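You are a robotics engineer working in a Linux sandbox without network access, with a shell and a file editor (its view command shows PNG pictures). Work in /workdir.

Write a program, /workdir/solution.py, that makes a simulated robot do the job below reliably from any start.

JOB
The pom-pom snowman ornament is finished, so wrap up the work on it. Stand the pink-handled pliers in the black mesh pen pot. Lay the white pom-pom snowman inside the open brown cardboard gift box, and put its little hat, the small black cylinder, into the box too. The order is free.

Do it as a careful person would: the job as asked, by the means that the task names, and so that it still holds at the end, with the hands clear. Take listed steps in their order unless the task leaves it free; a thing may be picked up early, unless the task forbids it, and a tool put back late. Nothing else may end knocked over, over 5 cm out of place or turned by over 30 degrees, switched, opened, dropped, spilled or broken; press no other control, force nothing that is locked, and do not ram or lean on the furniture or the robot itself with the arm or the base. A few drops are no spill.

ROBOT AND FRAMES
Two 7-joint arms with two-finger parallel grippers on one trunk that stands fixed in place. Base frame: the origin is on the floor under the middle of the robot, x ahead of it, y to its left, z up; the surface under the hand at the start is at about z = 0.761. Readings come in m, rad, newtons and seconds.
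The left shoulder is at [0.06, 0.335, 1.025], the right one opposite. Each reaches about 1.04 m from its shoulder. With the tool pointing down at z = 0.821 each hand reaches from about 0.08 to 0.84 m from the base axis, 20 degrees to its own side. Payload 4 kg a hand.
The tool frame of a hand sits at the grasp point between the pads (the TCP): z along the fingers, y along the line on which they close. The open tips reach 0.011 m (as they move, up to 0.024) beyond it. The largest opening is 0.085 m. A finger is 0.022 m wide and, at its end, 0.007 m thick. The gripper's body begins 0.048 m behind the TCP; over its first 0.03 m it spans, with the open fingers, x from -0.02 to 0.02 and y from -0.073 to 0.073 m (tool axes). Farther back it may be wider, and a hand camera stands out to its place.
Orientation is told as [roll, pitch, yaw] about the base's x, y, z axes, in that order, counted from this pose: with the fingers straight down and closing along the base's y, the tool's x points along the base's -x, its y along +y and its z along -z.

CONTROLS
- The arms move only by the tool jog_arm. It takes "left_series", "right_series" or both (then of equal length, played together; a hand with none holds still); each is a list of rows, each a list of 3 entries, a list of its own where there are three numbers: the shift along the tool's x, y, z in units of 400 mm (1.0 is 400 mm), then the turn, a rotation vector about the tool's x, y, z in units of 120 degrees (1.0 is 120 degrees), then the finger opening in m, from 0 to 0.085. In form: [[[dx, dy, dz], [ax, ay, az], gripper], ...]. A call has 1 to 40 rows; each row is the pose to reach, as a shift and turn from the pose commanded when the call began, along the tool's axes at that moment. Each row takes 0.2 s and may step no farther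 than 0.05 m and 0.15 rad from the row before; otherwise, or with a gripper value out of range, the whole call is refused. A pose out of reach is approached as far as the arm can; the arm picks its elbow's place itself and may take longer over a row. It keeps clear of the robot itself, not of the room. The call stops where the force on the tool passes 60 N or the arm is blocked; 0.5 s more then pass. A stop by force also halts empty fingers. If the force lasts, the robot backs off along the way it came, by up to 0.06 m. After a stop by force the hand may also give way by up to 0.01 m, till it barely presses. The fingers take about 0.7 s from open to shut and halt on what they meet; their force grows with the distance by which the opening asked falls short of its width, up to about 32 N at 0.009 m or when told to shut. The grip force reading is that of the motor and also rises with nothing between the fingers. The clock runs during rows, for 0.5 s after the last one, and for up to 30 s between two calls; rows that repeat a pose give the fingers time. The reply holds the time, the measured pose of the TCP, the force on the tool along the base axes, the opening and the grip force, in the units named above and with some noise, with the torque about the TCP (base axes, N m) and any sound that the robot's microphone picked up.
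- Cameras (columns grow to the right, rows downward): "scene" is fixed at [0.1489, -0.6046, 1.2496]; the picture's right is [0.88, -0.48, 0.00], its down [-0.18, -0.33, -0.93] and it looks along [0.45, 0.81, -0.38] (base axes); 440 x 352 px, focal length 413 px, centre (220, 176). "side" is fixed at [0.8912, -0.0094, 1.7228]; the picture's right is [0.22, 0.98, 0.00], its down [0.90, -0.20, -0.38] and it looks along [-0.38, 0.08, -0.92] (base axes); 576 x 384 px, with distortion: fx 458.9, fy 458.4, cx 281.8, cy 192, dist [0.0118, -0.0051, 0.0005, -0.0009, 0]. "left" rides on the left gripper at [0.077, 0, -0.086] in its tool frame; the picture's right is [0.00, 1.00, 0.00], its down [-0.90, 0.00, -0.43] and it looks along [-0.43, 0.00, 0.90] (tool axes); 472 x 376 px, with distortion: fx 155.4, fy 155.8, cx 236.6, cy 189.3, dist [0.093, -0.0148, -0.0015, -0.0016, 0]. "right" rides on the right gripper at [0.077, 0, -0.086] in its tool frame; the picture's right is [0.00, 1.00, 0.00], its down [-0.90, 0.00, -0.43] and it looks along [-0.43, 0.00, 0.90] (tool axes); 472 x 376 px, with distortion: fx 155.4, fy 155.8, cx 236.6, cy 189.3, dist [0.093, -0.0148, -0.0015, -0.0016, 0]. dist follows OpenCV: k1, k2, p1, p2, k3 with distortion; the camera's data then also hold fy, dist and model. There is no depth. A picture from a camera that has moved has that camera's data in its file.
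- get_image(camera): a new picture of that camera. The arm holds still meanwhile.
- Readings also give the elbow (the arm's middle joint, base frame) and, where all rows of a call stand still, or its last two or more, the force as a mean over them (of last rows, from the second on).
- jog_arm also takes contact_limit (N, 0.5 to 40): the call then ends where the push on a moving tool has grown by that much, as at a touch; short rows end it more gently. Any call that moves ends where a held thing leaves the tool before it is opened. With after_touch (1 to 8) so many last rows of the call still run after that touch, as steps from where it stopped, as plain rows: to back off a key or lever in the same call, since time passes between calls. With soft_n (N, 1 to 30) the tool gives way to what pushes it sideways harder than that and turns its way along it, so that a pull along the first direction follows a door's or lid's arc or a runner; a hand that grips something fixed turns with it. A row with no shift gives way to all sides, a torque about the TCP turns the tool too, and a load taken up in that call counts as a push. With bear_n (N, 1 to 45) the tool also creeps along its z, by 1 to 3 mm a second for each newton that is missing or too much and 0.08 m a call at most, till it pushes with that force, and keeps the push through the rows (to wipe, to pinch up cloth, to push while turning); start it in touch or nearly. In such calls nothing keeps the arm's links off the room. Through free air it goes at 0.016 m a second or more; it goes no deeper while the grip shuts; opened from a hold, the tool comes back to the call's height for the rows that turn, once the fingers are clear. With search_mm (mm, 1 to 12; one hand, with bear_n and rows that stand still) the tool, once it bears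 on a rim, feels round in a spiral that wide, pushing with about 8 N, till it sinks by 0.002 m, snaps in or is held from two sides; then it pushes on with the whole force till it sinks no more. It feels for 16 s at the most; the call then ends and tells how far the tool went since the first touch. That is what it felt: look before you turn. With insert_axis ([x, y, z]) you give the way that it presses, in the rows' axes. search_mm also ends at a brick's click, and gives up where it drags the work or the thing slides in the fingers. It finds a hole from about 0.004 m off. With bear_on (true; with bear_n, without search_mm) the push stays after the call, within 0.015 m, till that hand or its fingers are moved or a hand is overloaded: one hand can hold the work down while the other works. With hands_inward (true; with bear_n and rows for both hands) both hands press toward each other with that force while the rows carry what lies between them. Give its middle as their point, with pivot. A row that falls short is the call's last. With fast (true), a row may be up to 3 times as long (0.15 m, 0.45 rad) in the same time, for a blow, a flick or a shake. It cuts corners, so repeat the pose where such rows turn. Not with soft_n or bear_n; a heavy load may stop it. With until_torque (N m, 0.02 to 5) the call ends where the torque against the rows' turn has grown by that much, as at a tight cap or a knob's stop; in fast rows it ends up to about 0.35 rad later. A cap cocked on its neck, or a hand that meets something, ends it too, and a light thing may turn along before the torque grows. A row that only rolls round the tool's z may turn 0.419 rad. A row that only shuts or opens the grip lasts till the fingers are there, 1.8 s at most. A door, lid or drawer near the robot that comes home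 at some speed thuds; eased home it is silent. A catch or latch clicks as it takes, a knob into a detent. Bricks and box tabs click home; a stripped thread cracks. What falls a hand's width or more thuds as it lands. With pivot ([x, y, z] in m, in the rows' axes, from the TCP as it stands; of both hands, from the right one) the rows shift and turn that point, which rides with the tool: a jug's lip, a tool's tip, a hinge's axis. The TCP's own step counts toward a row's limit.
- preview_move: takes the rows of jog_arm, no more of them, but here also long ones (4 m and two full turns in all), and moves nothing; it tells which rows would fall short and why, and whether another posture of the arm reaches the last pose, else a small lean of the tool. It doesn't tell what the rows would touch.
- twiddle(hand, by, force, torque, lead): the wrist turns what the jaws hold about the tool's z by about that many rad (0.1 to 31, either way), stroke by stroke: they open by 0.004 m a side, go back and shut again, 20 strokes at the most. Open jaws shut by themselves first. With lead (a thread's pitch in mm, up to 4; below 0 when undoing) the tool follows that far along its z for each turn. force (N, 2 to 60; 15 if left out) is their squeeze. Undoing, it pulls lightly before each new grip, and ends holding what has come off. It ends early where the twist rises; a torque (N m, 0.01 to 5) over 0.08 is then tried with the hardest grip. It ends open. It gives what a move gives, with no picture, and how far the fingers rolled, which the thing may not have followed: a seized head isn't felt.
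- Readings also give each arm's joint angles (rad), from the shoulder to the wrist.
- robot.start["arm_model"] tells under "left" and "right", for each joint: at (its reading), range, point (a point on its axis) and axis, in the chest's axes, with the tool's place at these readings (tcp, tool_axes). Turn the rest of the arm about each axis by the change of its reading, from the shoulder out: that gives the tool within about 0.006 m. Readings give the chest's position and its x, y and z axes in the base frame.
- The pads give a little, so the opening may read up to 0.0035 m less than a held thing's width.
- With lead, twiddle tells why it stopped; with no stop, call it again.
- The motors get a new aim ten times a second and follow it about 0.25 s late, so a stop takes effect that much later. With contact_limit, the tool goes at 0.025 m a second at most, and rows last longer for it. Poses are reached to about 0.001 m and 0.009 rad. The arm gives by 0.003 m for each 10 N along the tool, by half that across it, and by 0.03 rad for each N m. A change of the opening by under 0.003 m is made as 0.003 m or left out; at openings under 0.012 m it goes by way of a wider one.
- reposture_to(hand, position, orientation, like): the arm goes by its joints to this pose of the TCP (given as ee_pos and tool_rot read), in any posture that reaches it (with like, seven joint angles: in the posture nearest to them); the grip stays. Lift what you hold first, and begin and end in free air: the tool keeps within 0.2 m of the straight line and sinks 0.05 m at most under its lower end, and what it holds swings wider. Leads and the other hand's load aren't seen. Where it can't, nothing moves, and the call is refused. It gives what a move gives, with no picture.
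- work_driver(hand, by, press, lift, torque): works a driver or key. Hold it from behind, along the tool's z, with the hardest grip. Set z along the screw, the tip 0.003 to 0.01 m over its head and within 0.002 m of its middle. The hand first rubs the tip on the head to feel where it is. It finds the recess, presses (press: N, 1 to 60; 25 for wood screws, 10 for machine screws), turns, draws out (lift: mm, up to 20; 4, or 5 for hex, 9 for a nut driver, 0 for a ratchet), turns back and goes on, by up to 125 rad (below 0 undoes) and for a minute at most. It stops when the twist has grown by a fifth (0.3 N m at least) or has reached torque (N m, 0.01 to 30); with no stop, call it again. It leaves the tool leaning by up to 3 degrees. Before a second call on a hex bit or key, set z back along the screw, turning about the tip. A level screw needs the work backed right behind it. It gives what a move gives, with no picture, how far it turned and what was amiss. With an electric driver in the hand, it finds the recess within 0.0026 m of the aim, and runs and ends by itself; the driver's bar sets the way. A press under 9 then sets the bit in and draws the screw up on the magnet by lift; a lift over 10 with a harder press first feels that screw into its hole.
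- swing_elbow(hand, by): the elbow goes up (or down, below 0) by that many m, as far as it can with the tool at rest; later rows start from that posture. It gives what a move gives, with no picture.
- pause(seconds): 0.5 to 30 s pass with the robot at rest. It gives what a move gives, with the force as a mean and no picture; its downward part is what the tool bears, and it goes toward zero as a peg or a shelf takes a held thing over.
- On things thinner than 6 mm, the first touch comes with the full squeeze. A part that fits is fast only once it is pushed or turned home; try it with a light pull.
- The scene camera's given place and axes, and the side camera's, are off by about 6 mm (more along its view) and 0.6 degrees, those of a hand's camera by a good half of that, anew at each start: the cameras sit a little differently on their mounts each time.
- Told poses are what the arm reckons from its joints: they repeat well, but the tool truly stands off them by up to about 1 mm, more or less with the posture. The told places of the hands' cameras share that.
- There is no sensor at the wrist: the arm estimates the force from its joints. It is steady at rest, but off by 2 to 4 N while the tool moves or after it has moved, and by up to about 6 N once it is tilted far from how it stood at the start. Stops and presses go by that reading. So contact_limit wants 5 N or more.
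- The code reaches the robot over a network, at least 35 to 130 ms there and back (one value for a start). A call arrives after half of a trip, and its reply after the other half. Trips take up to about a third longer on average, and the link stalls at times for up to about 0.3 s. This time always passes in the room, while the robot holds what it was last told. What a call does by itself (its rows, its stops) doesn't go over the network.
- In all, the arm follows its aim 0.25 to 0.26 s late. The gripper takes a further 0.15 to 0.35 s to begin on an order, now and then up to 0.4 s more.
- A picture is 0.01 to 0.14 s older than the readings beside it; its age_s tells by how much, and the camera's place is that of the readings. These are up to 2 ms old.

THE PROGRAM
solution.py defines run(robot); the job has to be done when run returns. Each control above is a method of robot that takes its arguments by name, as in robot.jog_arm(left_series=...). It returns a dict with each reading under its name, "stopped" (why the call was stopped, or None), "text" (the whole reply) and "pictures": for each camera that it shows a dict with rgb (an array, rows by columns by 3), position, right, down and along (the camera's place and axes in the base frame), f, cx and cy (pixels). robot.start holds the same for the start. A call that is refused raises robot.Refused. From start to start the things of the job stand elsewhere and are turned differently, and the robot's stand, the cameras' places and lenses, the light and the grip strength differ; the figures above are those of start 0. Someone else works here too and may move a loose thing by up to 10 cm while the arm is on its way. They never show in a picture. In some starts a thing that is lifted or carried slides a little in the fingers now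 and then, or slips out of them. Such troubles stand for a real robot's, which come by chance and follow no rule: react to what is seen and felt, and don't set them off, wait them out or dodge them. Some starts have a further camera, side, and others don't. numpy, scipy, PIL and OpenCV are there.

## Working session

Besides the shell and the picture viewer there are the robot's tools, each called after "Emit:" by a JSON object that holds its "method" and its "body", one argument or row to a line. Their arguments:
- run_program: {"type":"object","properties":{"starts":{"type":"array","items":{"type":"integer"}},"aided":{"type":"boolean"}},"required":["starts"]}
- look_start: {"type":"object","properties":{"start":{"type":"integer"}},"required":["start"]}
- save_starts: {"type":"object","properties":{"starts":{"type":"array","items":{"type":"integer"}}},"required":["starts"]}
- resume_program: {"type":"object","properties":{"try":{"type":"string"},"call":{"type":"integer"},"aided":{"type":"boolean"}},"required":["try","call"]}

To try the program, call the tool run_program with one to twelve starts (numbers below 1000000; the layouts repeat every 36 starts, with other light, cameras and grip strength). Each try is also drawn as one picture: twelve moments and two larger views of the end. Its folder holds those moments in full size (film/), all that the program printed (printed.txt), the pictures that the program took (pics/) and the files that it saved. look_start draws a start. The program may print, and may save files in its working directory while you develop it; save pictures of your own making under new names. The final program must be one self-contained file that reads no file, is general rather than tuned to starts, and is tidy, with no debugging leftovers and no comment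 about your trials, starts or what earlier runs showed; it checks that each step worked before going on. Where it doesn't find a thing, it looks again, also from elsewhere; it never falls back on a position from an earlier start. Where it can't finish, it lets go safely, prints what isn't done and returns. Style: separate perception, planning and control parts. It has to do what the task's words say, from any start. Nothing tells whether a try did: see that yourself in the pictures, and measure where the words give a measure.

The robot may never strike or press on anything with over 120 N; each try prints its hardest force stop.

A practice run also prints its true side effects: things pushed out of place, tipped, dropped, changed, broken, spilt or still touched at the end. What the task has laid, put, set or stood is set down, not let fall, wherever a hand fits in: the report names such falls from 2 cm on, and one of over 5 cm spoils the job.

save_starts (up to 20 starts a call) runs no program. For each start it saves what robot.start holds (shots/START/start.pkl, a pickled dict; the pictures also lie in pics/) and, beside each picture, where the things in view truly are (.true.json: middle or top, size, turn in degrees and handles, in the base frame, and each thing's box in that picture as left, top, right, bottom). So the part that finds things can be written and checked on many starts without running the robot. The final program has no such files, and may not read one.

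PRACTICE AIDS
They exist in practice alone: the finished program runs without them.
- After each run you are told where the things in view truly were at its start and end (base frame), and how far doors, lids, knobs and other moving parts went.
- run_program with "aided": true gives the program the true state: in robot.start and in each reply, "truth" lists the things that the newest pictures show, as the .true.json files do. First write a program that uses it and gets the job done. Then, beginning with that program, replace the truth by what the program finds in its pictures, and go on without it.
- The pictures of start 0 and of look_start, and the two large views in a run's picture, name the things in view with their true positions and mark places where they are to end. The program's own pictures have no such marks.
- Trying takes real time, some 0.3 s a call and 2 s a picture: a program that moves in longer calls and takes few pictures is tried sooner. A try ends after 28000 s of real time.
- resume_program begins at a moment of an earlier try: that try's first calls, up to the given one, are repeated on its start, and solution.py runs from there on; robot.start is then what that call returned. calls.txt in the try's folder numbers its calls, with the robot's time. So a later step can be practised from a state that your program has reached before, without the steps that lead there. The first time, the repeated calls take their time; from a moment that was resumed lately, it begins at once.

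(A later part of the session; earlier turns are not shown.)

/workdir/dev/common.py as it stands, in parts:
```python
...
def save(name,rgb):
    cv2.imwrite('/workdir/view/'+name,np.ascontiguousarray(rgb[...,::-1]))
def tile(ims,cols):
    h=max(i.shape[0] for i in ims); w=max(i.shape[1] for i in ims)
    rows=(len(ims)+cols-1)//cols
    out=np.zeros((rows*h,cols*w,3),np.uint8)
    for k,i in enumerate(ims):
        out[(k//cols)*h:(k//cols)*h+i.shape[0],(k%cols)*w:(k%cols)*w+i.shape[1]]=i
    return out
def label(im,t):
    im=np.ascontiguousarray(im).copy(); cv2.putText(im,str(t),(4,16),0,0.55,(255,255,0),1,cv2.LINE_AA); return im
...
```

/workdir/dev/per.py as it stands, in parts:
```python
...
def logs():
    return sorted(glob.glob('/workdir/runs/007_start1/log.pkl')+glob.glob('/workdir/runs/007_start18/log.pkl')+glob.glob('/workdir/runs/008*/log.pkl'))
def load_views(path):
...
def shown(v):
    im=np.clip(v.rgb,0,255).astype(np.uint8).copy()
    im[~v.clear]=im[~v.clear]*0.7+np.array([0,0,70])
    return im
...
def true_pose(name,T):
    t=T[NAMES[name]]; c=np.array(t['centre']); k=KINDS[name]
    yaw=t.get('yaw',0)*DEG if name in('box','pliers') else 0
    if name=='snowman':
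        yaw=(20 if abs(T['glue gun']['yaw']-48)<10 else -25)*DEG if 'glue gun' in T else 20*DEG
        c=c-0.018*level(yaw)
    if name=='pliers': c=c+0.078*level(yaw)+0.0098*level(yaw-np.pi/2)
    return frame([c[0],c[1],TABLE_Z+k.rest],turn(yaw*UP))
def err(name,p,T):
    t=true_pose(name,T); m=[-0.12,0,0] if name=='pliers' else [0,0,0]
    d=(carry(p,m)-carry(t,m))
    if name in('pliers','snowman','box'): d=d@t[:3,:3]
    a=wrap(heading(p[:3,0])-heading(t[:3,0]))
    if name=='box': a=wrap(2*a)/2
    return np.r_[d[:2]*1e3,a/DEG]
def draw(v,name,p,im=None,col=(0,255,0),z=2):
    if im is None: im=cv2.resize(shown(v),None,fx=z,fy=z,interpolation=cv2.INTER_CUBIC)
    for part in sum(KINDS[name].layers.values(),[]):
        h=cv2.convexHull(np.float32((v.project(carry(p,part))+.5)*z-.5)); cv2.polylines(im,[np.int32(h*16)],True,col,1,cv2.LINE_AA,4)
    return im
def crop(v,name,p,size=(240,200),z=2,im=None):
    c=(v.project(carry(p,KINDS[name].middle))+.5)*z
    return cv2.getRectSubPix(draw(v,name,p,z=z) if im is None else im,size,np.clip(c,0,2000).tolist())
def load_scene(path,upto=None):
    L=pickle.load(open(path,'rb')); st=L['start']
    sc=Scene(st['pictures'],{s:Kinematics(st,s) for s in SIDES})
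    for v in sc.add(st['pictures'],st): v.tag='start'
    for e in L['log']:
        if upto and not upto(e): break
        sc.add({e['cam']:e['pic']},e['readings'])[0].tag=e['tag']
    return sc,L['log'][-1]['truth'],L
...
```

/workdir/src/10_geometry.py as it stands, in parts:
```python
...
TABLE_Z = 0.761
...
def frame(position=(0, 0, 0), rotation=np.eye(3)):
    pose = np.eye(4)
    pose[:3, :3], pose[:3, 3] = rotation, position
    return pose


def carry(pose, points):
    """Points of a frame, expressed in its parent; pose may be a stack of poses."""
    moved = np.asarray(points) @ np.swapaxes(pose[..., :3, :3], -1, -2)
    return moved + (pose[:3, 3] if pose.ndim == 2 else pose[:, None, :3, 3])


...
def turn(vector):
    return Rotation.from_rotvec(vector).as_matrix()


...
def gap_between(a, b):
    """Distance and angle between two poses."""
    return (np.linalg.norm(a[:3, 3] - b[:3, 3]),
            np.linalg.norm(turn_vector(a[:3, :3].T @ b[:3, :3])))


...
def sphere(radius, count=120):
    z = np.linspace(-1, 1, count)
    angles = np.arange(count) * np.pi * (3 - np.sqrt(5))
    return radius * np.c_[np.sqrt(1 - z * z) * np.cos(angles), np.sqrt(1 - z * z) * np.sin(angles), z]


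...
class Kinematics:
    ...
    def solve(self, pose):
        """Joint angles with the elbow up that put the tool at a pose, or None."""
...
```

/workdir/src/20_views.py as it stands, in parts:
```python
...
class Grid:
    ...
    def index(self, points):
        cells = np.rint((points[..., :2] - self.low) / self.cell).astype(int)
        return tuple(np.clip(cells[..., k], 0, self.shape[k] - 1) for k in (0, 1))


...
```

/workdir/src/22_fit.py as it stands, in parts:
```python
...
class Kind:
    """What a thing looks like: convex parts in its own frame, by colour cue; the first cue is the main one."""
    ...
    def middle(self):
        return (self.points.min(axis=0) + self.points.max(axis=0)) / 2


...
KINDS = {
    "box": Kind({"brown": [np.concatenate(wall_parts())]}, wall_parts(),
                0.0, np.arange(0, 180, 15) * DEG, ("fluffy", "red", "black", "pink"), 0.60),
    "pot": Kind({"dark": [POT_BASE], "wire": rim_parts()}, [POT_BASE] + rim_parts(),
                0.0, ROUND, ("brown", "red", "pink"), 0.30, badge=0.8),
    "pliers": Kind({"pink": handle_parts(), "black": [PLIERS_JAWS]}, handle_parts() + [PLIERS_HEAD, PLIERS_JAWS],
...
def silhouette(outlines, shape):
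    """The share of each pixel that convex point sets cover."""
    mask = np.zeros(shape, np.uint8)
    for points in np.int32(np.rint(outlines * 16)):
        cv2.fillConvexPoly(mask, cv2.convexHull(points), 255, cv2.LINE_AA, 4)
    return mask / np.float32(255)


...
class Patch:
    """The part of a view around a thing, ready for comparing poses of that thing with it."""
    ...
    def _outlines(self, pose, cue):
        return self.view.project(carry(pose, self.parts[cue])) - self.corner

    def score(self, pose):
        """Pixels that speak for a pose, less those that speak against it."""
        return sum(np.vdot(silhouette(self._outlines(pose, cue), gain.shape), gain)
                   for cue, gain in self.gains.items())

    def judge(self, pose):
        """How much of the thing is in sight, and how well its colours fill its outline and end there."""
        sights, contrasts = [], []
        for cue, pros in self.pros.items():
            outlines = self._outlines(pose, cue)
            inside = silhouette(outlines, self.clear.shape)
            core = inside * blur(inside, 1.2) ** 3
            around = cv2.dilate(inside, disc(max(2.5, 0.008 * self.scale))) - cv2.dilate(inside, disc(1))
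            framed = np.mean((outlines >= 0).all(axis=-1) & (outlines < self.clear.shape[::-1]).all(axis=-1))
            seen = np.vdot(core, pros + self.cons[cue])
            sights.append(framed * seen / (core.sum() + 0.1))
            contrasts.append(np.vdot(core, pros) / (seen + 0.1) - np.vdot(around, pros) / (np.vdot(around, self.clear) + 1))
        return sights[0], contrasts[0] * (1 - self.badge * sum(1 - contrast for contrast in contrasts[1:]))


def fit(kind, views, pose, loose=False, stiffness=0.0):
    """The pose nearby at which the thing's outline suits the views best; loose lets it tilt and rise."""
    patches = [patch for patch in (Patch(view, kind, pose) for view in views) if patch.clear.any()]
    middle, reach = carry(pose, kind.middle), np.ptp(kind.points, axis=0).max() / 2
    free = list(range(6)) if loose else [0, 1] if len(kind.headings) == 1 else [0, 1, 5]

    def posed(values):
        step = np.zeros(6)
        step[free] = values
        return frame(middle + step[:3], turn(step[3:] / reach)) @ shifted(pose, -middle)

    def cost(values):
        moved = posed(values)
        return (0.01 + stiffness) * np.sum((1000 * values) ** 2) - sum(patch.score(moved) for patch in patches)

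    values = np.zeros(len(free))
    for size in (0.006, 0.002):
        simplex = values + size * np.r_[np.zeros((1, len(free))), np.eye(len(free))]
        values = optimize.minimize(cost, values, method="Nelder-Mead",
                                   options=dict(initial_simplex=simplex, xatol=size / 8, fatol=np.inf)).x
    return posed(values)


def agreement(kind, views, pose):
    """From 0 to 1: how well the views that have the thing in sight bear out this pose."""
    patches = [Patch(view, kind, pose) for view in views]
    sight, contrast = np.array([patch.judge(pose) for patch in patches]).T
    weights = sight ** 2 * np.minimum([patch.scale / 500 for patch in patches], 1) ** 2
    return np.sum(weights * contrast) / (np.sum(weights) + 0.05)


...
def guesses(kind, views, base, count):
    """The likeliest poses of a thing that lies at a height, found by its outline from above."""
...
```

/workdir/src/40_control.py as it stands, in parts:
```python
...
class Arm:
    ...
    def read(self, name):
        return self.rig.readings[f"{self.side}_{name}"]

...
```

```bash
cd /workdir && cat dev/per.py dev/evalfind.py dev/collect.py dev/hooks.py
```

```text
import sys,glob,time,pickle
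sys.path.insert(0,'/workdir/dev')
from common import save,tile,label
import common
for f in sorted(glob.glob('/workdir/src/[0-3]*.py')): exec(compile(open(f).read(),f,'exec'))
np.set_printoptions(precision=1,suppress=True,linewidth=220)
def logs():
    return sorted(glob.glob('/workdir/runs/007_start1/log.pkl')+glob.glob('/workdir/runs/007_start18/log.pkl')+glob.glob('/workdir/runs/008*/log.pkl'))
def load_views(path):
    L=pickle.load(open(path,'rb')); st=L['start']
    models={s:Kinematics(st,s) for s in SIDES}
    cal=Calibration(st['pictures']); mounts=cal.mounts
    views=[]; tints={n:[] for n in st['pictures']}
    for n,p in st['pictures'].items():
        v=View(n,p,mounts,robot_parts(st,models,n),tints[n]); v.tag='start'; views.append(v)
    for e in L['log']:
        v=View(e['cam'],e['pic'],mounts,robot_parts(e['readings'],models,e['cam']),tints[e['cam']]); v.tag=e['tag']; v.truth=e['truth']; views.append(v)
    return views,cal,L['log'][-1]['truth']
def shown(v):
    im=np.clip(v.rgb,0,255).astype(np.uint8).copy()
    im[~v.clear]=im[~v.clear]*0.7+np.array([0,0,70])
    return im
NAMES={'box':'gift box','pot':'pen pot','pliers':'cutting pliers','snowman':'pom-pom snowman','hat':'toy hat crown','yarn':'yarn ball'}
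def true_pose(name,T):
    t=T[NAMES[name]]; c=np.array(t['centre']); k=KINDS[name]
    yaw=t.get('yaw',0)*DEG if name in('box','pliers') else 0
    if name=='snowman':
        yaw=(20 if abs(T['glue gun']['yaw']-48)<10 else -25)*DEG if 'glue gun' in T else 20*DEG
        c=c-0.018*level(yaw)
    if name=='pliers': c=c+0.078*level(yaw)+0.0098*level(yaw-np.pi/2)
    return frame([c[0],c[1],TABLE_Z+k.rest],turn(yaw*UP))
def err(name,p,T):
    t=true_pose(name,T); m=[-0.12,0,0] if name=='pliers' else [0,0,0]
    d=(carry(p,m)-carry(t,m))
    if name in('pliers','snowman','box'): d=d@t[:3,:3]
    a=wrap(heading(p[:3,0])-heading(t[:3,0]))
    if name=='box': a=wrap(2*a)/2
    return np.r_[d[:2]*1e3,a/DEG]
def draw(v,name,p,im=None,col=(0,255,0),z=2):
    if im is None: im=cv2.resize(shown(v),None,fx=z,fy=z,interpolation=cv2.INTER_CUBIC)
    for part in sum(KINDS[name].layers.values(),[]):
        h=cv2.convexHull(np.float32((v.project(carry(p,part))+.5)*z-.5)); cv2.polylines(im,[np.int32(h*16)],True,col,1,cv2.LINE_AA,4)
    return im
def crop(v,name,p,size=(240,200),z=2,im=None):
    c=(v.project(carry(p,KINDS[name].middle))+.5)*z
    return cv2.getRectSubPix(draw(v,name,p,z=z) if im is None else im,size,np.clip(c,0,2000).tolist())
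def load_scene(path,upto=None):
    L=pickle.load(open(path,'rb')); st=L['start']
    sc=Scene(st['pictures'],{s:Kinematics(st,s) for s in SIDES})
    for v in sc.add(st['pictures'],st): v.tag='start'
    for e in L['log']:
        if upto and not upto(e): break
        sc.add({e['cam']:e['pic']},e['readings'])[0].tag=e['tag']
    return sc,L['log'][-1]['truth'],L
def hmap(sc,grid,without):
    h,c=sc.heights(grid,without)
    im=cv2.applyColorMap(np.uint8(np.clip((h-TABLE_Z)/0.11,0,1)*255),cv2.COLORMAP_TURBO)[...,::-1].copy(); im[h==0]=255; im[(c>0)&(h==0)]=90
    return im[::-1,::-1]
exec(open('/workdir/dev/per.py').read())
from multiprocessing import Pool
cv2.setNumThreads(1)
def one(path):
    views,cal,T=load_views(path)
    sv=[v for v in views if v.tag in('start','survey')]
    for v in sv: cal.add(v)
    cal.solve(); out={}
    for name,kind in KINDS.items():
        if NAMES[name] not in T: continue
        ps=[fit(kind,sv,g) for g in guesses(kind,sv,TABLE_Z,4)]
        ag=np.array([agreement(kind,sv,p) for p in ps]); k=int(np.argmax(ag))
        es=np.array([err(name,p,T) for p in ps]); ok=(np.hypot(es[:,0],es[:,1])<15)&(abs(es[:,2])<25)
        out[name]=[es[k],ag[ok].max() if ok.any() else -1,ag[~ok].max() if (~ok).any() else 0,ps[k]]
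    for i,v in enumerate(views):
        if i<len(sv): continue
        cal.add(v)
        for name,kind in KINDS.items():
            if name in out and v.tag==NAMES[name]+('0' if name=='pot' else '1'):
                cal.solve(); p=true_pose(name,T) if out[name][1]<out[name][2] else out[name][3]
                out[name]+=[err(name,fit(kind,views[:i+1],p),v.truth),err(name,fit(kind,views[i-1:i+1],p),v.truth),err(name,fit(kind,views[i:i+1],p),v.truth),agreement(kind,views[i:i+1],p)]
    return out
if __name__=='__main__':
    R=Pool(2).map(one,logs())
    for name in KINDS:
        if name=='yarn':
            print(name,' '.join('%.2f/%.2f'%tuple(r[name][1:3]) for r in R if name in r),np.array([r[name][0] for r in R if name in r]).mean(0)); continue
        print(name,'true',' '.join('%.2f'%r[name][1] for r in R),'| false',' '.join('%.2f'%r[name][2] for r in R),'| last',' '.join('%.2f'%r[name][7] for r in R))
        for k,l in ((0,'survey'),(4,'all'),(5,'two'),(6,'one')):
            E=np.array([r[name][k] for r in R]); print('    ',l,'mean',E.mean(0),'sd',E.std(0),'max',abs(E).max(0))

def survey_poses(model, side, centre, span):
    s=SIDES[side]
    az=heading(centre-model.shoulder)
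    def at(az,radius,z,cam,tilt,toward):
        p=model.shoulder*[1,1,0]+radius*level(az)+z*UP
        return frame(p,lean(tilt*DEG,toward)@hand_down(cam))
    v1=at(az+s*15*DEG,0.52,1.05,az-s*90*DEG,15,az-s*45*DEG)
    v2=at(az,0.66,1.02,az,35,az)
    y=min(0.55,span[1]+0.33) if s>0 else max(-0.50,span[0]-0.33)
    park=frame([0.36,y,1.10],lean(12*DEG,0)@hand_down(s*110*DEG))
    return v1,v2,park
def run(robot):
    rig=Rig(robot)
    P=lambda n: np.array(_TRUTH[n]['centre'])
    pts=np.array([P(n) for n in('gift box','pen pot','cutting pliers','toy hat crown','pom-pom snowman') if n in _TRUTH])
    centre=pts.mean(0); span=pts[:,1].min(),pts[:,1].max()
    if span[0]>0.1:
        order=['left']; a=rig.arms['right']; a.travel(survey_poses(a.model,'right',centre,span)[2]); rig.tag='survey'; rig.picture('right')
    else:
        order=['left','right']
        idle=rig.arms[order[1]]
        idle.move(shifted(idle.pose,[0,SIDES[idle.side]*max(0,0.38-SIDES[idle.side]*idle.pose[1,3]),0]),0.04)
    for side in order:
        arm=rig.arms[side]
        for k,v in enumerate(survey_poses(arm.model,side,centre,span)):
            arm.travel(v); rig.tag='survey'; rig.picture(side)
    for c in rig.fixed_cameras: rig.picture(c)
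    rng=np.random.default_rng(int(abs(robot.start['left_ee_pos'][0])*1e4))
    last=None
    for name,op,zs in (('toy hat crown',0.045,(0.93,0.87)),('pom-pom snowman',0.066,(0.95,0.885)),('gift box',0.025,(0.94,0.885)),('cutting pliers',0.068,(0.93,0.88)),('pen pot',0.054,(1.0,))):
        p=P(name)
        side=min(order,key=lambda s:np.linalg.norm(p-rig.arms[s].model.shoulder))
        if last and last!=side:
            a=rig.arms[last]; a.travel(survey_poses(a.model,last,centre,span)[2])
        last=side; arm=rig.arms[side]; arm.opening=op
        az=heading(p-arm.model.shoulder); cam=az+rng.uniform(-2,2)
        if name=='pen pot': cam=az; p=p-0.13*level(az)
        for k,z in enumerate(zs):
            for tilt in range(0,80,5):
                g=frame([p[0],p[1],z],lean(tilt*DEG,az)@hand_down(cam))
                if k==0 and name!='pen pot': g=shifted(g,-0.05*level(az)+0.05*level(az+1.57))
                if arm.model.stretch(g)<0.72: break
            arm.travel(g); rig.tag=name+str(k); rig.picture(side)
        arm.travel(shifted(arm.pose,0.04*UP-0.03*level(az)))

# ---- development only ----
import pickle as _pk
_LOG=[]
_TRUTH={}
def _note(reply):
    for t in reply.get('truth') or []:
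        if 'top' in t and t['name']=='gift box': continue
        n=t['name']
        if n=='pipe cleaner': continue
        _TRUTH[n]={k:v for k,v in t.items() if k!='box'}
_call=Rig.call
def _logged(self,control,**a):
    r=_call(self,control,**a); _note(r)
    if control=='get_image':
        p=dict(r['pictures'][a['camera']])
        _LOG.append(dict(cam=a['camera'],pic=p,readings={k:v for k,v in self.readings.items() if k not in('pictures','truth','text','arm_model')},truth=dict(_TRUTH),tag=getattr(self,'tag','')))
    elif control in('jog_arm','reposture_to'):
        h=a.get('hand') or ('left' if 'left_series' in a else 'right')
        with open('calls.log','a') as f:
            print(r['t'],control,h,len(a.get(h+'_series',[])),'G' if 'contact_limit' in a else '',r[h+'_ee_pos'],r[h+'_tool_rot'],'q',r[h+'_joint angles'],'F',r[h+'_ft_force'],'w',r[h+'_grip_width'],r[h+'_grasp_force'],r['stopped'] or '',[l for l in r['text'].split('\n') if 'sound' in l or 'heard' in l or 'short' in l] or '',file=f)
    return r
Rig.call=_logged
_run=run
def run(robot):
    _note(robot.start)
    try: _run(robot)
    finally: _pk.dump(dict(start=robot.start,log=_LOG),open('log.pkl','wb'))
```

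View /workdir/start0/pics/000_side.png

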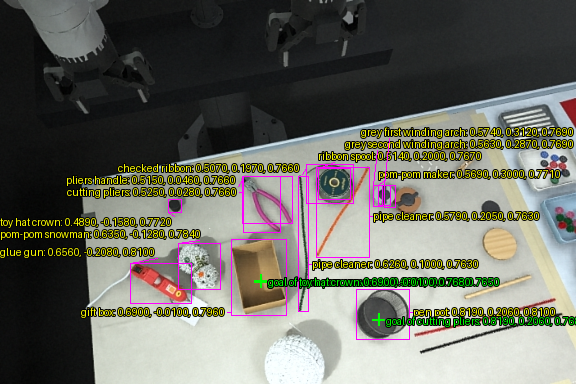

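```bash
cd /workdir && cat dev/common.py && ls runs runs/008_start13 runs/008_start13/pics | head -80 && cat shots/0/pics/*side*.true.json 2>/dev/null | head -c 3000; ls shots/0
```

```text
import pickle, json, glob, os, numpy as np, cv2
def load(s):
    return pickle.load(open(f'/workdir/shots/{s}/start.pkl','rb'))
def truth(s):
    out={}
    for f in glob.glob(f'/workdir/shots/{s}/pics/*.true.json'):
        for t in json.load(open(f))['things']:
            n=t['name']
            if n=='gift box' and 'top' in t: n='box floor'
            if n=='pipe cleaner': n=n+str(t['centre'])
            out.setdefault(n,t)
    return out
def save(name,rgb):
    cv2.imwrite('/workdir/view/'+name,np.ascontiguousarray(rgb[...,::-1]))
def tile(ims,cols):
    h=max(i.shape[0] for i in ims); w=max(i.shape[1] for i in ims)
    rows=(len(ims)+cols-1)//cols
    out=np.zeros((rows*h,cols*w,3),np.uint8)
    for k,i in enumerate(ims):
        out[(k//cols)*h:(k//cols)*h+i.shape[0],(k%cols)*w:(k%cols)*w+i.shape[1]]=i
    return out
def label(im,t):
    im=np.ascontiguousarray(im).copy(); cv2.putText(im,str(t),(4,16),0,0.55,(255,255,0),1,cv2.LINE_AA); return im
def project(p,X):
    X=np.asarray(X,float)-p['position']
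    z=X@p['along']; x=X@p['right']/z; y=X@p['down']/z
    k1,k2,p1,p2,k3=p.get('dist',np.zeros(5))
    r2=x*x+y*y; g=1+k1*r2+k2*r2**2+k3*r2**3
    xd=x*g+2*p1*x*y+p2*(r2+2*x*x); yd=y*g+p1*(r2+2*y*y)+2*p2*x*y
    return np.stack([p['cx']+p['f']*xd,p['cy']+p.get('fy',p['f'])*yd],-1)
def ortho(p,c,ex,ey,half,res,grid=0.01):
    a=np.arange(-half[0],half[0],res); b=np.arange(-half[1],half[1],res)
    X=np.array(c)+a[None,:,None]*np.array(ex)+b[:,None,None]*np.array(ey)
    uv=project(p,X).astype(np.float32)
    im=cv2.remap(p['rgb'],uv[...,0],uv[...,1],cv2.INTER_CUBIC)
    if grid:
        o=im.copy()
        for k in range(-30,31):
            u=int(round((k*grid+half[0])/res)); v=int(round((k*grid+half[1])/res))
            col=(0,0,255) if k==0 else (0,160,255)
            cv2.line(o,(u,0),(u,im.shape[0]),col,1); cv2.line(o,(0,v),(im.shape[1],v),col,1)
        im=cv2.addWeighted(im,0.7,o,0.3,0)
    return im
runs:
003_start0
004_start0
005_start0
006_start24
007_start1
007_start13
007_start18
008_start13
008_start22
008_start33
008_start35
008_start40
008_start46
008_start50
008_start56
008_start62
008_start70

runs/008_start13:
calls.log
calls.txt
film
film.png
log.pkl
pics
printed.txt
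solution.py

runs/008_start13/pics:
000_left.json
000_left.png
000_right.json
000_right.png
000_scene.json
000_scene.png
000_side.json
000_side.png
004_right.json
004_right.png
008_left.json
008_left.png
011_left.json
011_left.png
013_left.json
013_left.png
014_scene.json
014_scene.png
015_side.json
015_side.png
017_left.json
017_left.png
020_left.json
020_left.png
023_left.json
023_left.png
026_left.json
026_left.png
029_left.json
029_left.png
032_left.json
032_left.png
035_left.json
035_left.png
038_left.json
038_left.png
041_left.json
041_left.png
{"time_s": 0.0, "things": [{"name": "cutting pliers", "centre": [0.525, 0.028, 0.766], "size": [0.157, 0.04, 0.013], "yaw": -154.0, "tilt": 0, "foot_top_z": [0.759, 0.773], "box": [243, 176, 280, 232]}, {"name": "pen pot", "centre": [0.819, 0.206, 0.81], "size": [0.08, 0.08, 0.098], "yaw": 174.0, "tilt": 0, "foot_top_z": [0.761, 0.859], "box": [356, 289, 409, 339]}, {"name": "pom-pom snowman", "centre": [0.635, -0.128, 0.784], "corners": [[0.681, -0.13, 0.783], [0.665, -0.094, 0.769], [0.592, -0.134, 0.786], [0.621, -0.163, 0.778]], "top_z": 0.813, "box": [178, 243, 220, 289]}, {"name": "gift box", "top": [0.69, -0.01, 0.765], "size": [0.119, 0.079], "yaw": 0.0}, {"name": "toy hat crown", "centre": [0.489, -0.158, 0.772], "size": [0.025, 0.025, 0.022], "yaw": -150.0, "tilt": 0, "foot_top_z": [0.761, 0.783], "box": [168, 199, 181, 212]}, {"name": "gift box", "centre": [0.69, -0.01, 0.796], "size": [0.125, 0.085, 0.07], "yaw": 0.0, "tilt": 0, "foot_top_z": [0.761, 0.831], "box": [231, 239, 286, 315]}, {"name": "glue gun", "centre": [0.656, -0.208, 0.81], "size": [0.143, 0.026, 0.098], "yaw": 48.0, "tilt": 0, "foot_top_z": [0.761, 0.859], "box": [130, 263, 191, 303]}, {"name": "glue gun trigger", "centre": [0.646, -0.219, 0.791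], "handles": [[0.646, -0.22, 0.787]], "moves": "turns", "axis": [-0.74, 0.67, 0.0], "pivot": [0.657, -0.208, 0.805], "now": -0.0, "shut_open": [0.0, 16.0]}, {"name": "checked ribbon", "centre": [0.507, 0.197, 0.766], "corners": [[0.556, 0.18, 0.77], [0.54, 0.236, 0.77], [0.471, 0.215, 0.761], [0.475, 0.145, 0.761]], "top_z": 0.772, "own_corners": [[0.498, 0.223, 0.763], [0.475, 0.145, 0.761], [0.476, 0.145, 0.77], [0.498, 0.223, 0.772]], "lies_open": 0.36, "box": [306, 164, 353, 203]}, {"name": "ribbon spool", "centre": [0.514, 0.2, 0.767], "size": [0.072, 0.072, 0.013], "yaw": -24.0, "tilt": 0, "foot_top_z": [0.761, 0.774], "box": [318, 168, 350, 199]}, {"name": "pliers handle", "centre": [0.515, 0.046, 0.766], "handles": [[0.54, 0.07, 0.766]], "moves": "turns", "axis": [0.0, 0.0, 1.0], "pivot": [0.473, 0.013, 0.766], "now": -0.0, "shut_open": [0.0, 38.0], "box": [242, 176, 292, 223]}, {"name": "pipe cleaner", "centre": [0.579, 0.205, 0.763], "corners": [[0.668, 0.121, 0.763], [0.49, 0.289, 0.763], [0.49, 0.289, 0.763], [0.668, 0.121, 0.763]], "top_z": 0.763, "box": [316, 167, 369, 257]}, {"name": "grey second winding arch", "centre": [0.563, 0.287, 0.769], "moves": "turns", "axis": [0.0, 0.0, -1.0], "pivot": [0.551, 0.304, 0.77], "now": 0.0, "shut_open": [0.0, 120.0], "box": [373, 185, 382, 206]}, {"name": "pom-pom maker", "centre": [0.569, 0.3, 0.771], "size": [0.045, 0.024, 0.02], "yaw": -15.0, "tilt": 0, "foot_top_z": [0.761, 0.78], "box": [378, 185, 390, 205]}, {"name": "pipe cleaner", "centre": [0.626, 0.1, 0.763], "corners": [[0.771, 0.057, 0.763], [0.477, 0.129, 0.763], [0.477, 0.129, 0.763], [0.771, 0.057, 0.763]], "top_z": 0.763, "box": [298, 176, 308, 311]}, {"name": "grey first winding arch", "centre": [0.574, 0.pics
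start.pkl
```

```bash
cd /workdir && python - <<'EOF'
import re
p='src/22_fit.py'; s=open(p).read()
old=s[s.index('def fit(kind'):s.index('def agreement')]
new='''SLIDE, RISE, LOOSE = [0, 1, 5], [0, 1, 2, 5], [0, 1, 2, 3, 4, 5]    # of three shifts and three turns
BETWEEN_PADS = [0, 2, 4]


def fit(kind, views, pose, free=SLIDE, about=None, stiffness=0.01):
    """The pose nearby at which the thing's outline suits the views best.

    It is free to shift and turn along some axes of a frame, by default upright ones at its middle.
    """
    patches = [patch for patch in (Patch(view, kind, pose) for view in views) if patch.clear.any()]
    about = frame(carry(pose, kind.middle)) if about is None else about
    relative, reach = np.linalg.inv(about) @ pose, np.ptp(kind.points, axis=0).max() / 2
    free = [axis for axis in free if axis < 3 or len(kind.headings) > 1]

    def posed(values):
        step = np.zeros(6)
        step[free] = values
        return about @ frame(step[:3], turn(step[3:] / reach)) @ relative

    def cost(values):
        moved = posed(values)
        return stiffness * np.sum((1000 * values) ** 2) - sum(patch.score(moved) for patch in patches)

    values = np.zeros(len(free))
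    for size in (0.006, 0.002):
        simplex = values + size * np.r_[np.zeros((1, len(free))), np.eye(len(free))]
        values = optimize.minimize(cost, values, method="Nelder-Mead",
                                   options=dict(initial_simplex=simplex, xatol=size / 8, fatol=np.inf)).x
    return posed(values)


def evidence(kind, views, pose):
    return sum(Patch(view, kind, pose).score(pose) for view in views)


def displacement(kind, before, after):
    """How far a thing's points lie apart in two poses, on average."""
    return np.linalg.norm(carry(after, kind.points) - carry(before, kind.points), axis=1).mean()


'''
s=s.replace(old,new); open(p,'w').write(s)
EOF
cat > dev/potlook.py <<'EOF'
exec(open('/workdir/dev/per.py').read())
ims=[]
for path in ['/workdir/runs/007_start18/log.pkl','/workdir/runs/008_start33/log.pkl']:
    views,cal,T=load_views(path)
    for v in views: cal.add(v)
    cal.solve()
    k=KINDS['pot']; p=fit(k,views,true_pose('pot',T))
    n=0
    for v in views:
        P=Patch(v,k,p); s,c=P.judge(p)
        if s<0.3 or v.tag not in('start','survey','pen pot0'): continue
        print(v.name,v.tag,'sight %.2f contrast %.2f scale %d'%(s,c,P.scale))
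        if n<6:
            a=crop(v,'pot',p,(160,160),z=2,im=cv2.resize(shown(v),None,fx=2,fy=2))
            w=np.uint8(np.dstack([v.cues['wire'],v.cues['dark'],v.cues['dark']*0])*255)
            b=crop(v,'pot',p,(160,160),z=2,im=draw(v,'pot',p,im=cv2.resize(w,None,fx=2,fy=2),col=(0,0,255)))
            ims.append(np.r_[label(a,'%s %.2f'%(v.name,c)),b]); n+=1
    ims+= [np.zeros((1,1,3),np.uint8)]*(6-n)
save('a.png',tile(ims,6))
EOF
python dev/potlook.py
```

```text
scene start sight 1.00 contrast 0.38 scale 613
right start sight 0.40 contrast 0.19 scale 241
side start sight 1.00 contrast 0.41 scale 384
left survey sight 1.00 contrast 0.37 scale 386
left survey sight 1.00 contrast 0.46 scale 412
right survey sight 1.00 contrast 0.47 scale 370
right survey sight 1.00 contrast 0.38 scale 417
scene survey sight 1.00 contrast 0.38 scale 613
side survey sight 1.00 contrast 0.41 scale 384
right pen pot0 sight 1.00 contrast 0.52 scale 487
scene start sight 1.00 contrast 0.18 scale 425
left start sight 0.60 contrast 0.19 scale 247
side start sight 1.00 contrast 0.47 scale 524
left survey sight 1.00 contrast 0.54 scale 351
left survey sight 1.00 contrast 0.47 scale 408
right survey sight 1.00 contrast 0.54 scale 394
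right survey sight 1.00 contrast 0.43 scale 420
scene survey sight 1.00 contrast 0.18 scale 425
side survey sight 1.00 contrast 0.47 scale 524
right pen pot0 sight 1.00 contrast 0.37 scale 499
```

View /workdir/view/a.png

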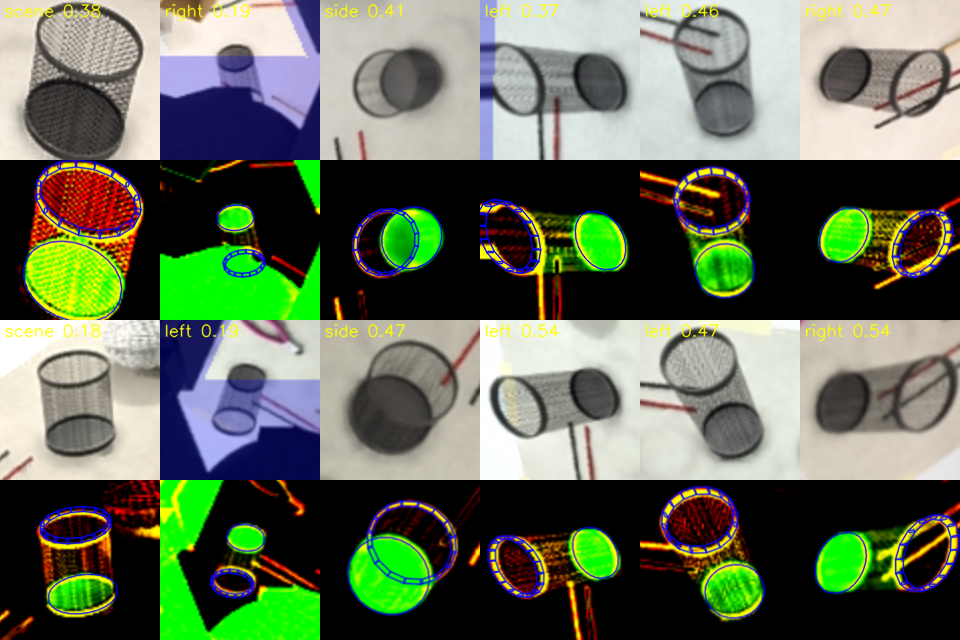

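```bash
cd /workdir && cat > dev/t1.py <<'EOF'
exec(open('/workdir/dev/per.py').read())
np.set_printoptions(precision=3)
for path in logs():
    sc,T,L=load_scene(path,lambda e:e['tag']=='survey')
    k=KINDS['pot']; t=true_pose('pot',T); out=[]
    for g in guesses(k,sc.views,TABLE_Z,5):
        p=fit(k,sc.views,g); out.append('%3.0f/%3.0f:%.2f'%(1e3*gap_between(g,t)[0],1e3*gap_between(p,t)[0],agreement(k,sc.views,p)))
    print(path[14:26],t[:2,3],*out)
EOF
python dev/t1.py
```

```text
007_start1/l [0.827 0.229]   2/  3:0.38 271/271:0.09 205/205:0.08 651/633:0.01 327/322:0.16
007_start18/ [ 0.998 -0.049]   1/  2:0.27 232/234:0.07 273/274:0.07 612/622:0.03 302/322:0.16
008_start13/ [0.668 0.77 ]   3/  3:0.43 725/717:0.07 260/264:0.07 201/211:0.08 307/311:0.19
008_start22/ [0.94  0.023]   3/  2:0.49 279/282:0.09 242/241:0.09 634/692:0.01 956/958:0.00
008_start33/ [ 0.993 -0.129]   4/  4:0.45 294/296:0.18 327/331:0.05 296/293:0.08 607/637:0.01
008_start35/ [0.656 0.779]   1/  2:0.41 231/234:0.11 298/301:0.05 330/301:0.05 327/323:0.19
008_start40/ [ 0.907 -0.043]   1/  2:0.42 304/307:0.08 605/668:0.00 272/274:0.08 773/745:-0.00
008_start46/ [0.995 0.014]   1/  1:0.37 247/246:0.08 277/285:0.05 271/272:0.19 615/627:0.00
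008_start50/ [0.814 0.214]   3/  3:0.37 412/417:0.10 195/195:0.08 805/848:0.19 484/498:0.05
008_start56/ [ 0.89 -0.02]   3/  2:0.47 277/268:0.14 241/242:0.09 273/274:0.07 778/786:0.00
008_start62/ [0.856 0.147]   1/  2:0.41 293/263:0.21 286/288:0.08 259/260:0.09 479/493:0.05
008_start70/ [0.776 0.143]   2/  1:0.45 202/199:0.08 732/733:0.00 206/209:0.06 496/503:0.08
```

```bash
cd /workdir && python - <<'EOF'
p='src/22_fit.py'; s=open(p).read()
s=s.replace('''    def judge(self, pose):
''','''    def _nudged(self, outlines, cue):
        """Outlines shifted by the pixel or two that a camera's place may be off."""
        gain = self.gains[cue]
        scores = cv2.matchTemplate(np.pad(gain, 2), silhouette(outlines, gain.shape), cv2.TM_CCORR)
        return outlines + np.subtract(cv2.minMaxLoc(scores)[3], 2)

    def judge(self, pose):
''').replace("            outlines = self._outlines(pose, cue)\n","            outlines = self._nudged(self._outlines(pose, cue), cue)\n")
open(p,'w').write(s)
EOF
cat > dev/t1.py <<'EOF'
exec(open('/workdir/dev/per.py').read())
from multiprocessing import Pool
cv2.setNumThreads(1)
def one(path):
    sc,T,L=load_scene(path,lambda e:e['tag']=='survey'); out={}
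    for n,k in KINDS.items():
        t=true_pose(n,T); ps=[fit(k,sc.views,g) for g in guesses(k,sc.views,TABLE_Z,5)]
        ag=np.array([agreement(k,sc.views,p) for p in ps]); es=np.array([err(n,p,T) for p in ps]); ok=(np.hypot(es[:,0],es[:,1])<15)&((abs(es[:,2])<25)|(n in('hat','pot')))
        out[n]=(ag[ok].max() if ok.any() else -1,ag[~ok].max() if (~ok).any() else 0)
    return out
R=Pool(2).map(one,logs())
for n in KINDS: print(n,'true',' '.join('%.2f'%r[n][0] for r in R),'| false',' '.join('%.2f'%r[n][1] for r in R))
EOF
python dev/t1.py
```

```text
box true 0.96 0.96 0.96 0.95 0.97 0.93 0.96 0.97 0.97 0.97 0.97 0.97 | false 0.00 0.16 0.00 0.00 0.00 0.00 0.00 0.00 0.00 0.00 0.00 0.56
pot true 0.52 0.46 0.51 0.56 0.54 0.43 0.49 0.43 0.54 0.54 0.55 0.52 | false 0.23 0.25 0.21 0.10 0.29 0.22 0.11 0.22 0.23 0.22 0.27 0.11
pliers true 0.75 0.67 0.70 0.62 0.67 0.75 0.72 0.76 0.62 0.73 0.73 0.72 | false 0.45 0.40 0.48 0.43 0.45 0.39 0.39 0.40 0.43 0.41 0.39 0.40
snowman true 0.56 0.69 0.47 0.63 0.60 0.44 0.61 0.61 0.66 0.68 0.66 0.60 | false 0.40 0.43 0.40 0.38 0.43 0.34 0.39 0.12 0.44 0.36 0.39 0.43
hat true 0.75 0.74 0.72 0.78 0.70 0.82 0.73 0.81 0.75 0.67 0.74 0.84 | false 0.53 0.60 0.65 0.69 0.73 0.65 0.30 0.61 0.53 0.72 0.73 0.60
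```

```bash
cd /workdir && cat > dev/t1.py <<'EOF'
exec(open('/workdir/dev/per.py').read())
from multiprocessing import Pool
cv2.setNumThreads(1)
YB=Kind({"fluffy":[sphere(0.046)]},[sphere(0.046)],0.046,ROUND,("gaudy",),0.3)
def one(path):
    sc,T,L=load_scene(path,lambda e:e['tag']=='survey'); out=[]
    n='snowman'; k=KINDS[n]; t=true_pose(n,T); y=np.array(T['yarn ball']['centre'])
    for g in guesses(k,sc.views,TABLE_Z,5):
        p=fit(k,sc.views,g); m=carry(p,k.middle); a=agreement(k,sc.views,p)
        if a<0.25: continue
        d=fit(YB,sc.views,frame([*m[:2],TABLE_Z+YB.rest]))
        out.append('%s %.2f e%.0f/%.0f'%('S' if gap_between(p,t)[0]<0.015 else 's' if gap_between(p,t)[0]<0.07 else 'Y' if np.linalg.norm(m-y)<0.07 else '?',a,evidence(k,sc.views,p),evidence(YB,sc.views,d)))
    ys=[fit(YB,sc.views,g) for g in guesses(YB,sc.views,TABLE_Z,3)]
    out+=['||']+['%.0f:%.2f'%(1e3*np.linalg.norm(p[:3,3]-y),agreement(YB,sc.views,p)) for p in ys]
    return out,T['yarn ball']['size']
for r,s in Pool(2).map(one,logs()): print(*r,s,sep=' | ')
EOF
python dev/t1.py
```

```text
S 0.56 e1829/-237 | S 0.55 e1827/-235 | s 0.29 e1350/-236 | ? 0.39 e-178/-4714 | ? 0.40 e-110/-4711 | || | 2:0.39 | 2:0.39 | 717:0.31 | [0.111, 0.111, 0.091]
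S 0.69 e2537/430 | s 0.34 e1885/431 | ? 0.43 e-1/-4853 | S 0.69 e2537/433 | || | 3:0.43 | 266:0.42 | 266:0.43 | [0.111, 0.111, 0.091]
S 0.47 e962/-1034 | S 0.40 e635/-1034 | s 0.33 e520/-1034 | ? 0.28 e1128/1319 | ? 0.27 e464/-31 | || | 478:0.39 | 6:0.25 | 282:0.37 | [0.111, 0.111, 0.091]
S 0.63 e2844/128 | s 0.37 e-194/126 | S 0.63 e2843/126 | s 0.33 e2040/127 | ? 0.38 e-147/-3243 | || | 669:0.36 | 2:0.46 | 276:0.44 | [0.111, 0.111, 0.091]
S 0.60 e4114/460 | S 0.59 e4112/462 | s 0.34 e3220/461 | s 0.34 e3233/460 | ? 0.43 e20/-4390 | || | 4:0.44 | 4:0.45 | 279:0.45 | [0.111, 0.111, 0.091]
S 0.44 e503/-4610 | ? 0.30 e-535/-5 | S 0.34 e9/-1192 | s 0.28 e-248/-1191 | || | 489:0.29 | 396:0.05 | 6:0.27 | [0.111, 0.111, 0.091]
S 0.61 e2858/26 | S 0.61 e2858/26 | s 0.33 e2081/26 | ? 0.39 e-389/-5085 | || | 7:0.35 | 7:0.35 | 272:0.40 | [0.111, 0.111, 0.091]
S 0.60 e3620/1100 | S 0.61 e3617/1100 | S 0.60 e3618/1100 | || | 4:0.39 | 280:0.45 | 3:0.40 | [0.111, 0.111, 0.091]
S 0.65 e3459/1028 | s 0.38 e2567/1029 | ? 0.44 e185/56 | S 0.66 e3459/1030 | S 0.65 e3458/1030 | || | 273:0.47 | 5:0.41 | 896:0.31 | [0.111, 0.111, 0.091]
S 0.68 e3784/620 | s 0.36 e2813/619 | S 0.68 e3784/622 | s 0.36 e2818/620 | Y 0.26 e3750/7201 | || | 278:0.50 | 6:0.40 | 745:0.06 | [0.111, 0.111, 0.091]
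S 0.66 e3086/777 | S 0.65 e3087/776 | s 0.32 e2366/776 | ? 0.32 e1183/2337 | ? 0.39 e-519/-6599 | || | 1:0.46 | 280:0.44 | 2:0.46 | [0.111, 0.111, 0.091]
S 0.60 e2586/-315 | S 0.60 e2583/-315 | s 0.30 e1761/-316 | ? 0.43 e256/-4446 | s 0.33 e1811/-314 | || | 2:0.35 | 2:0.35 | 654:0.29 | [0.111, 0.111, 0.091]
```

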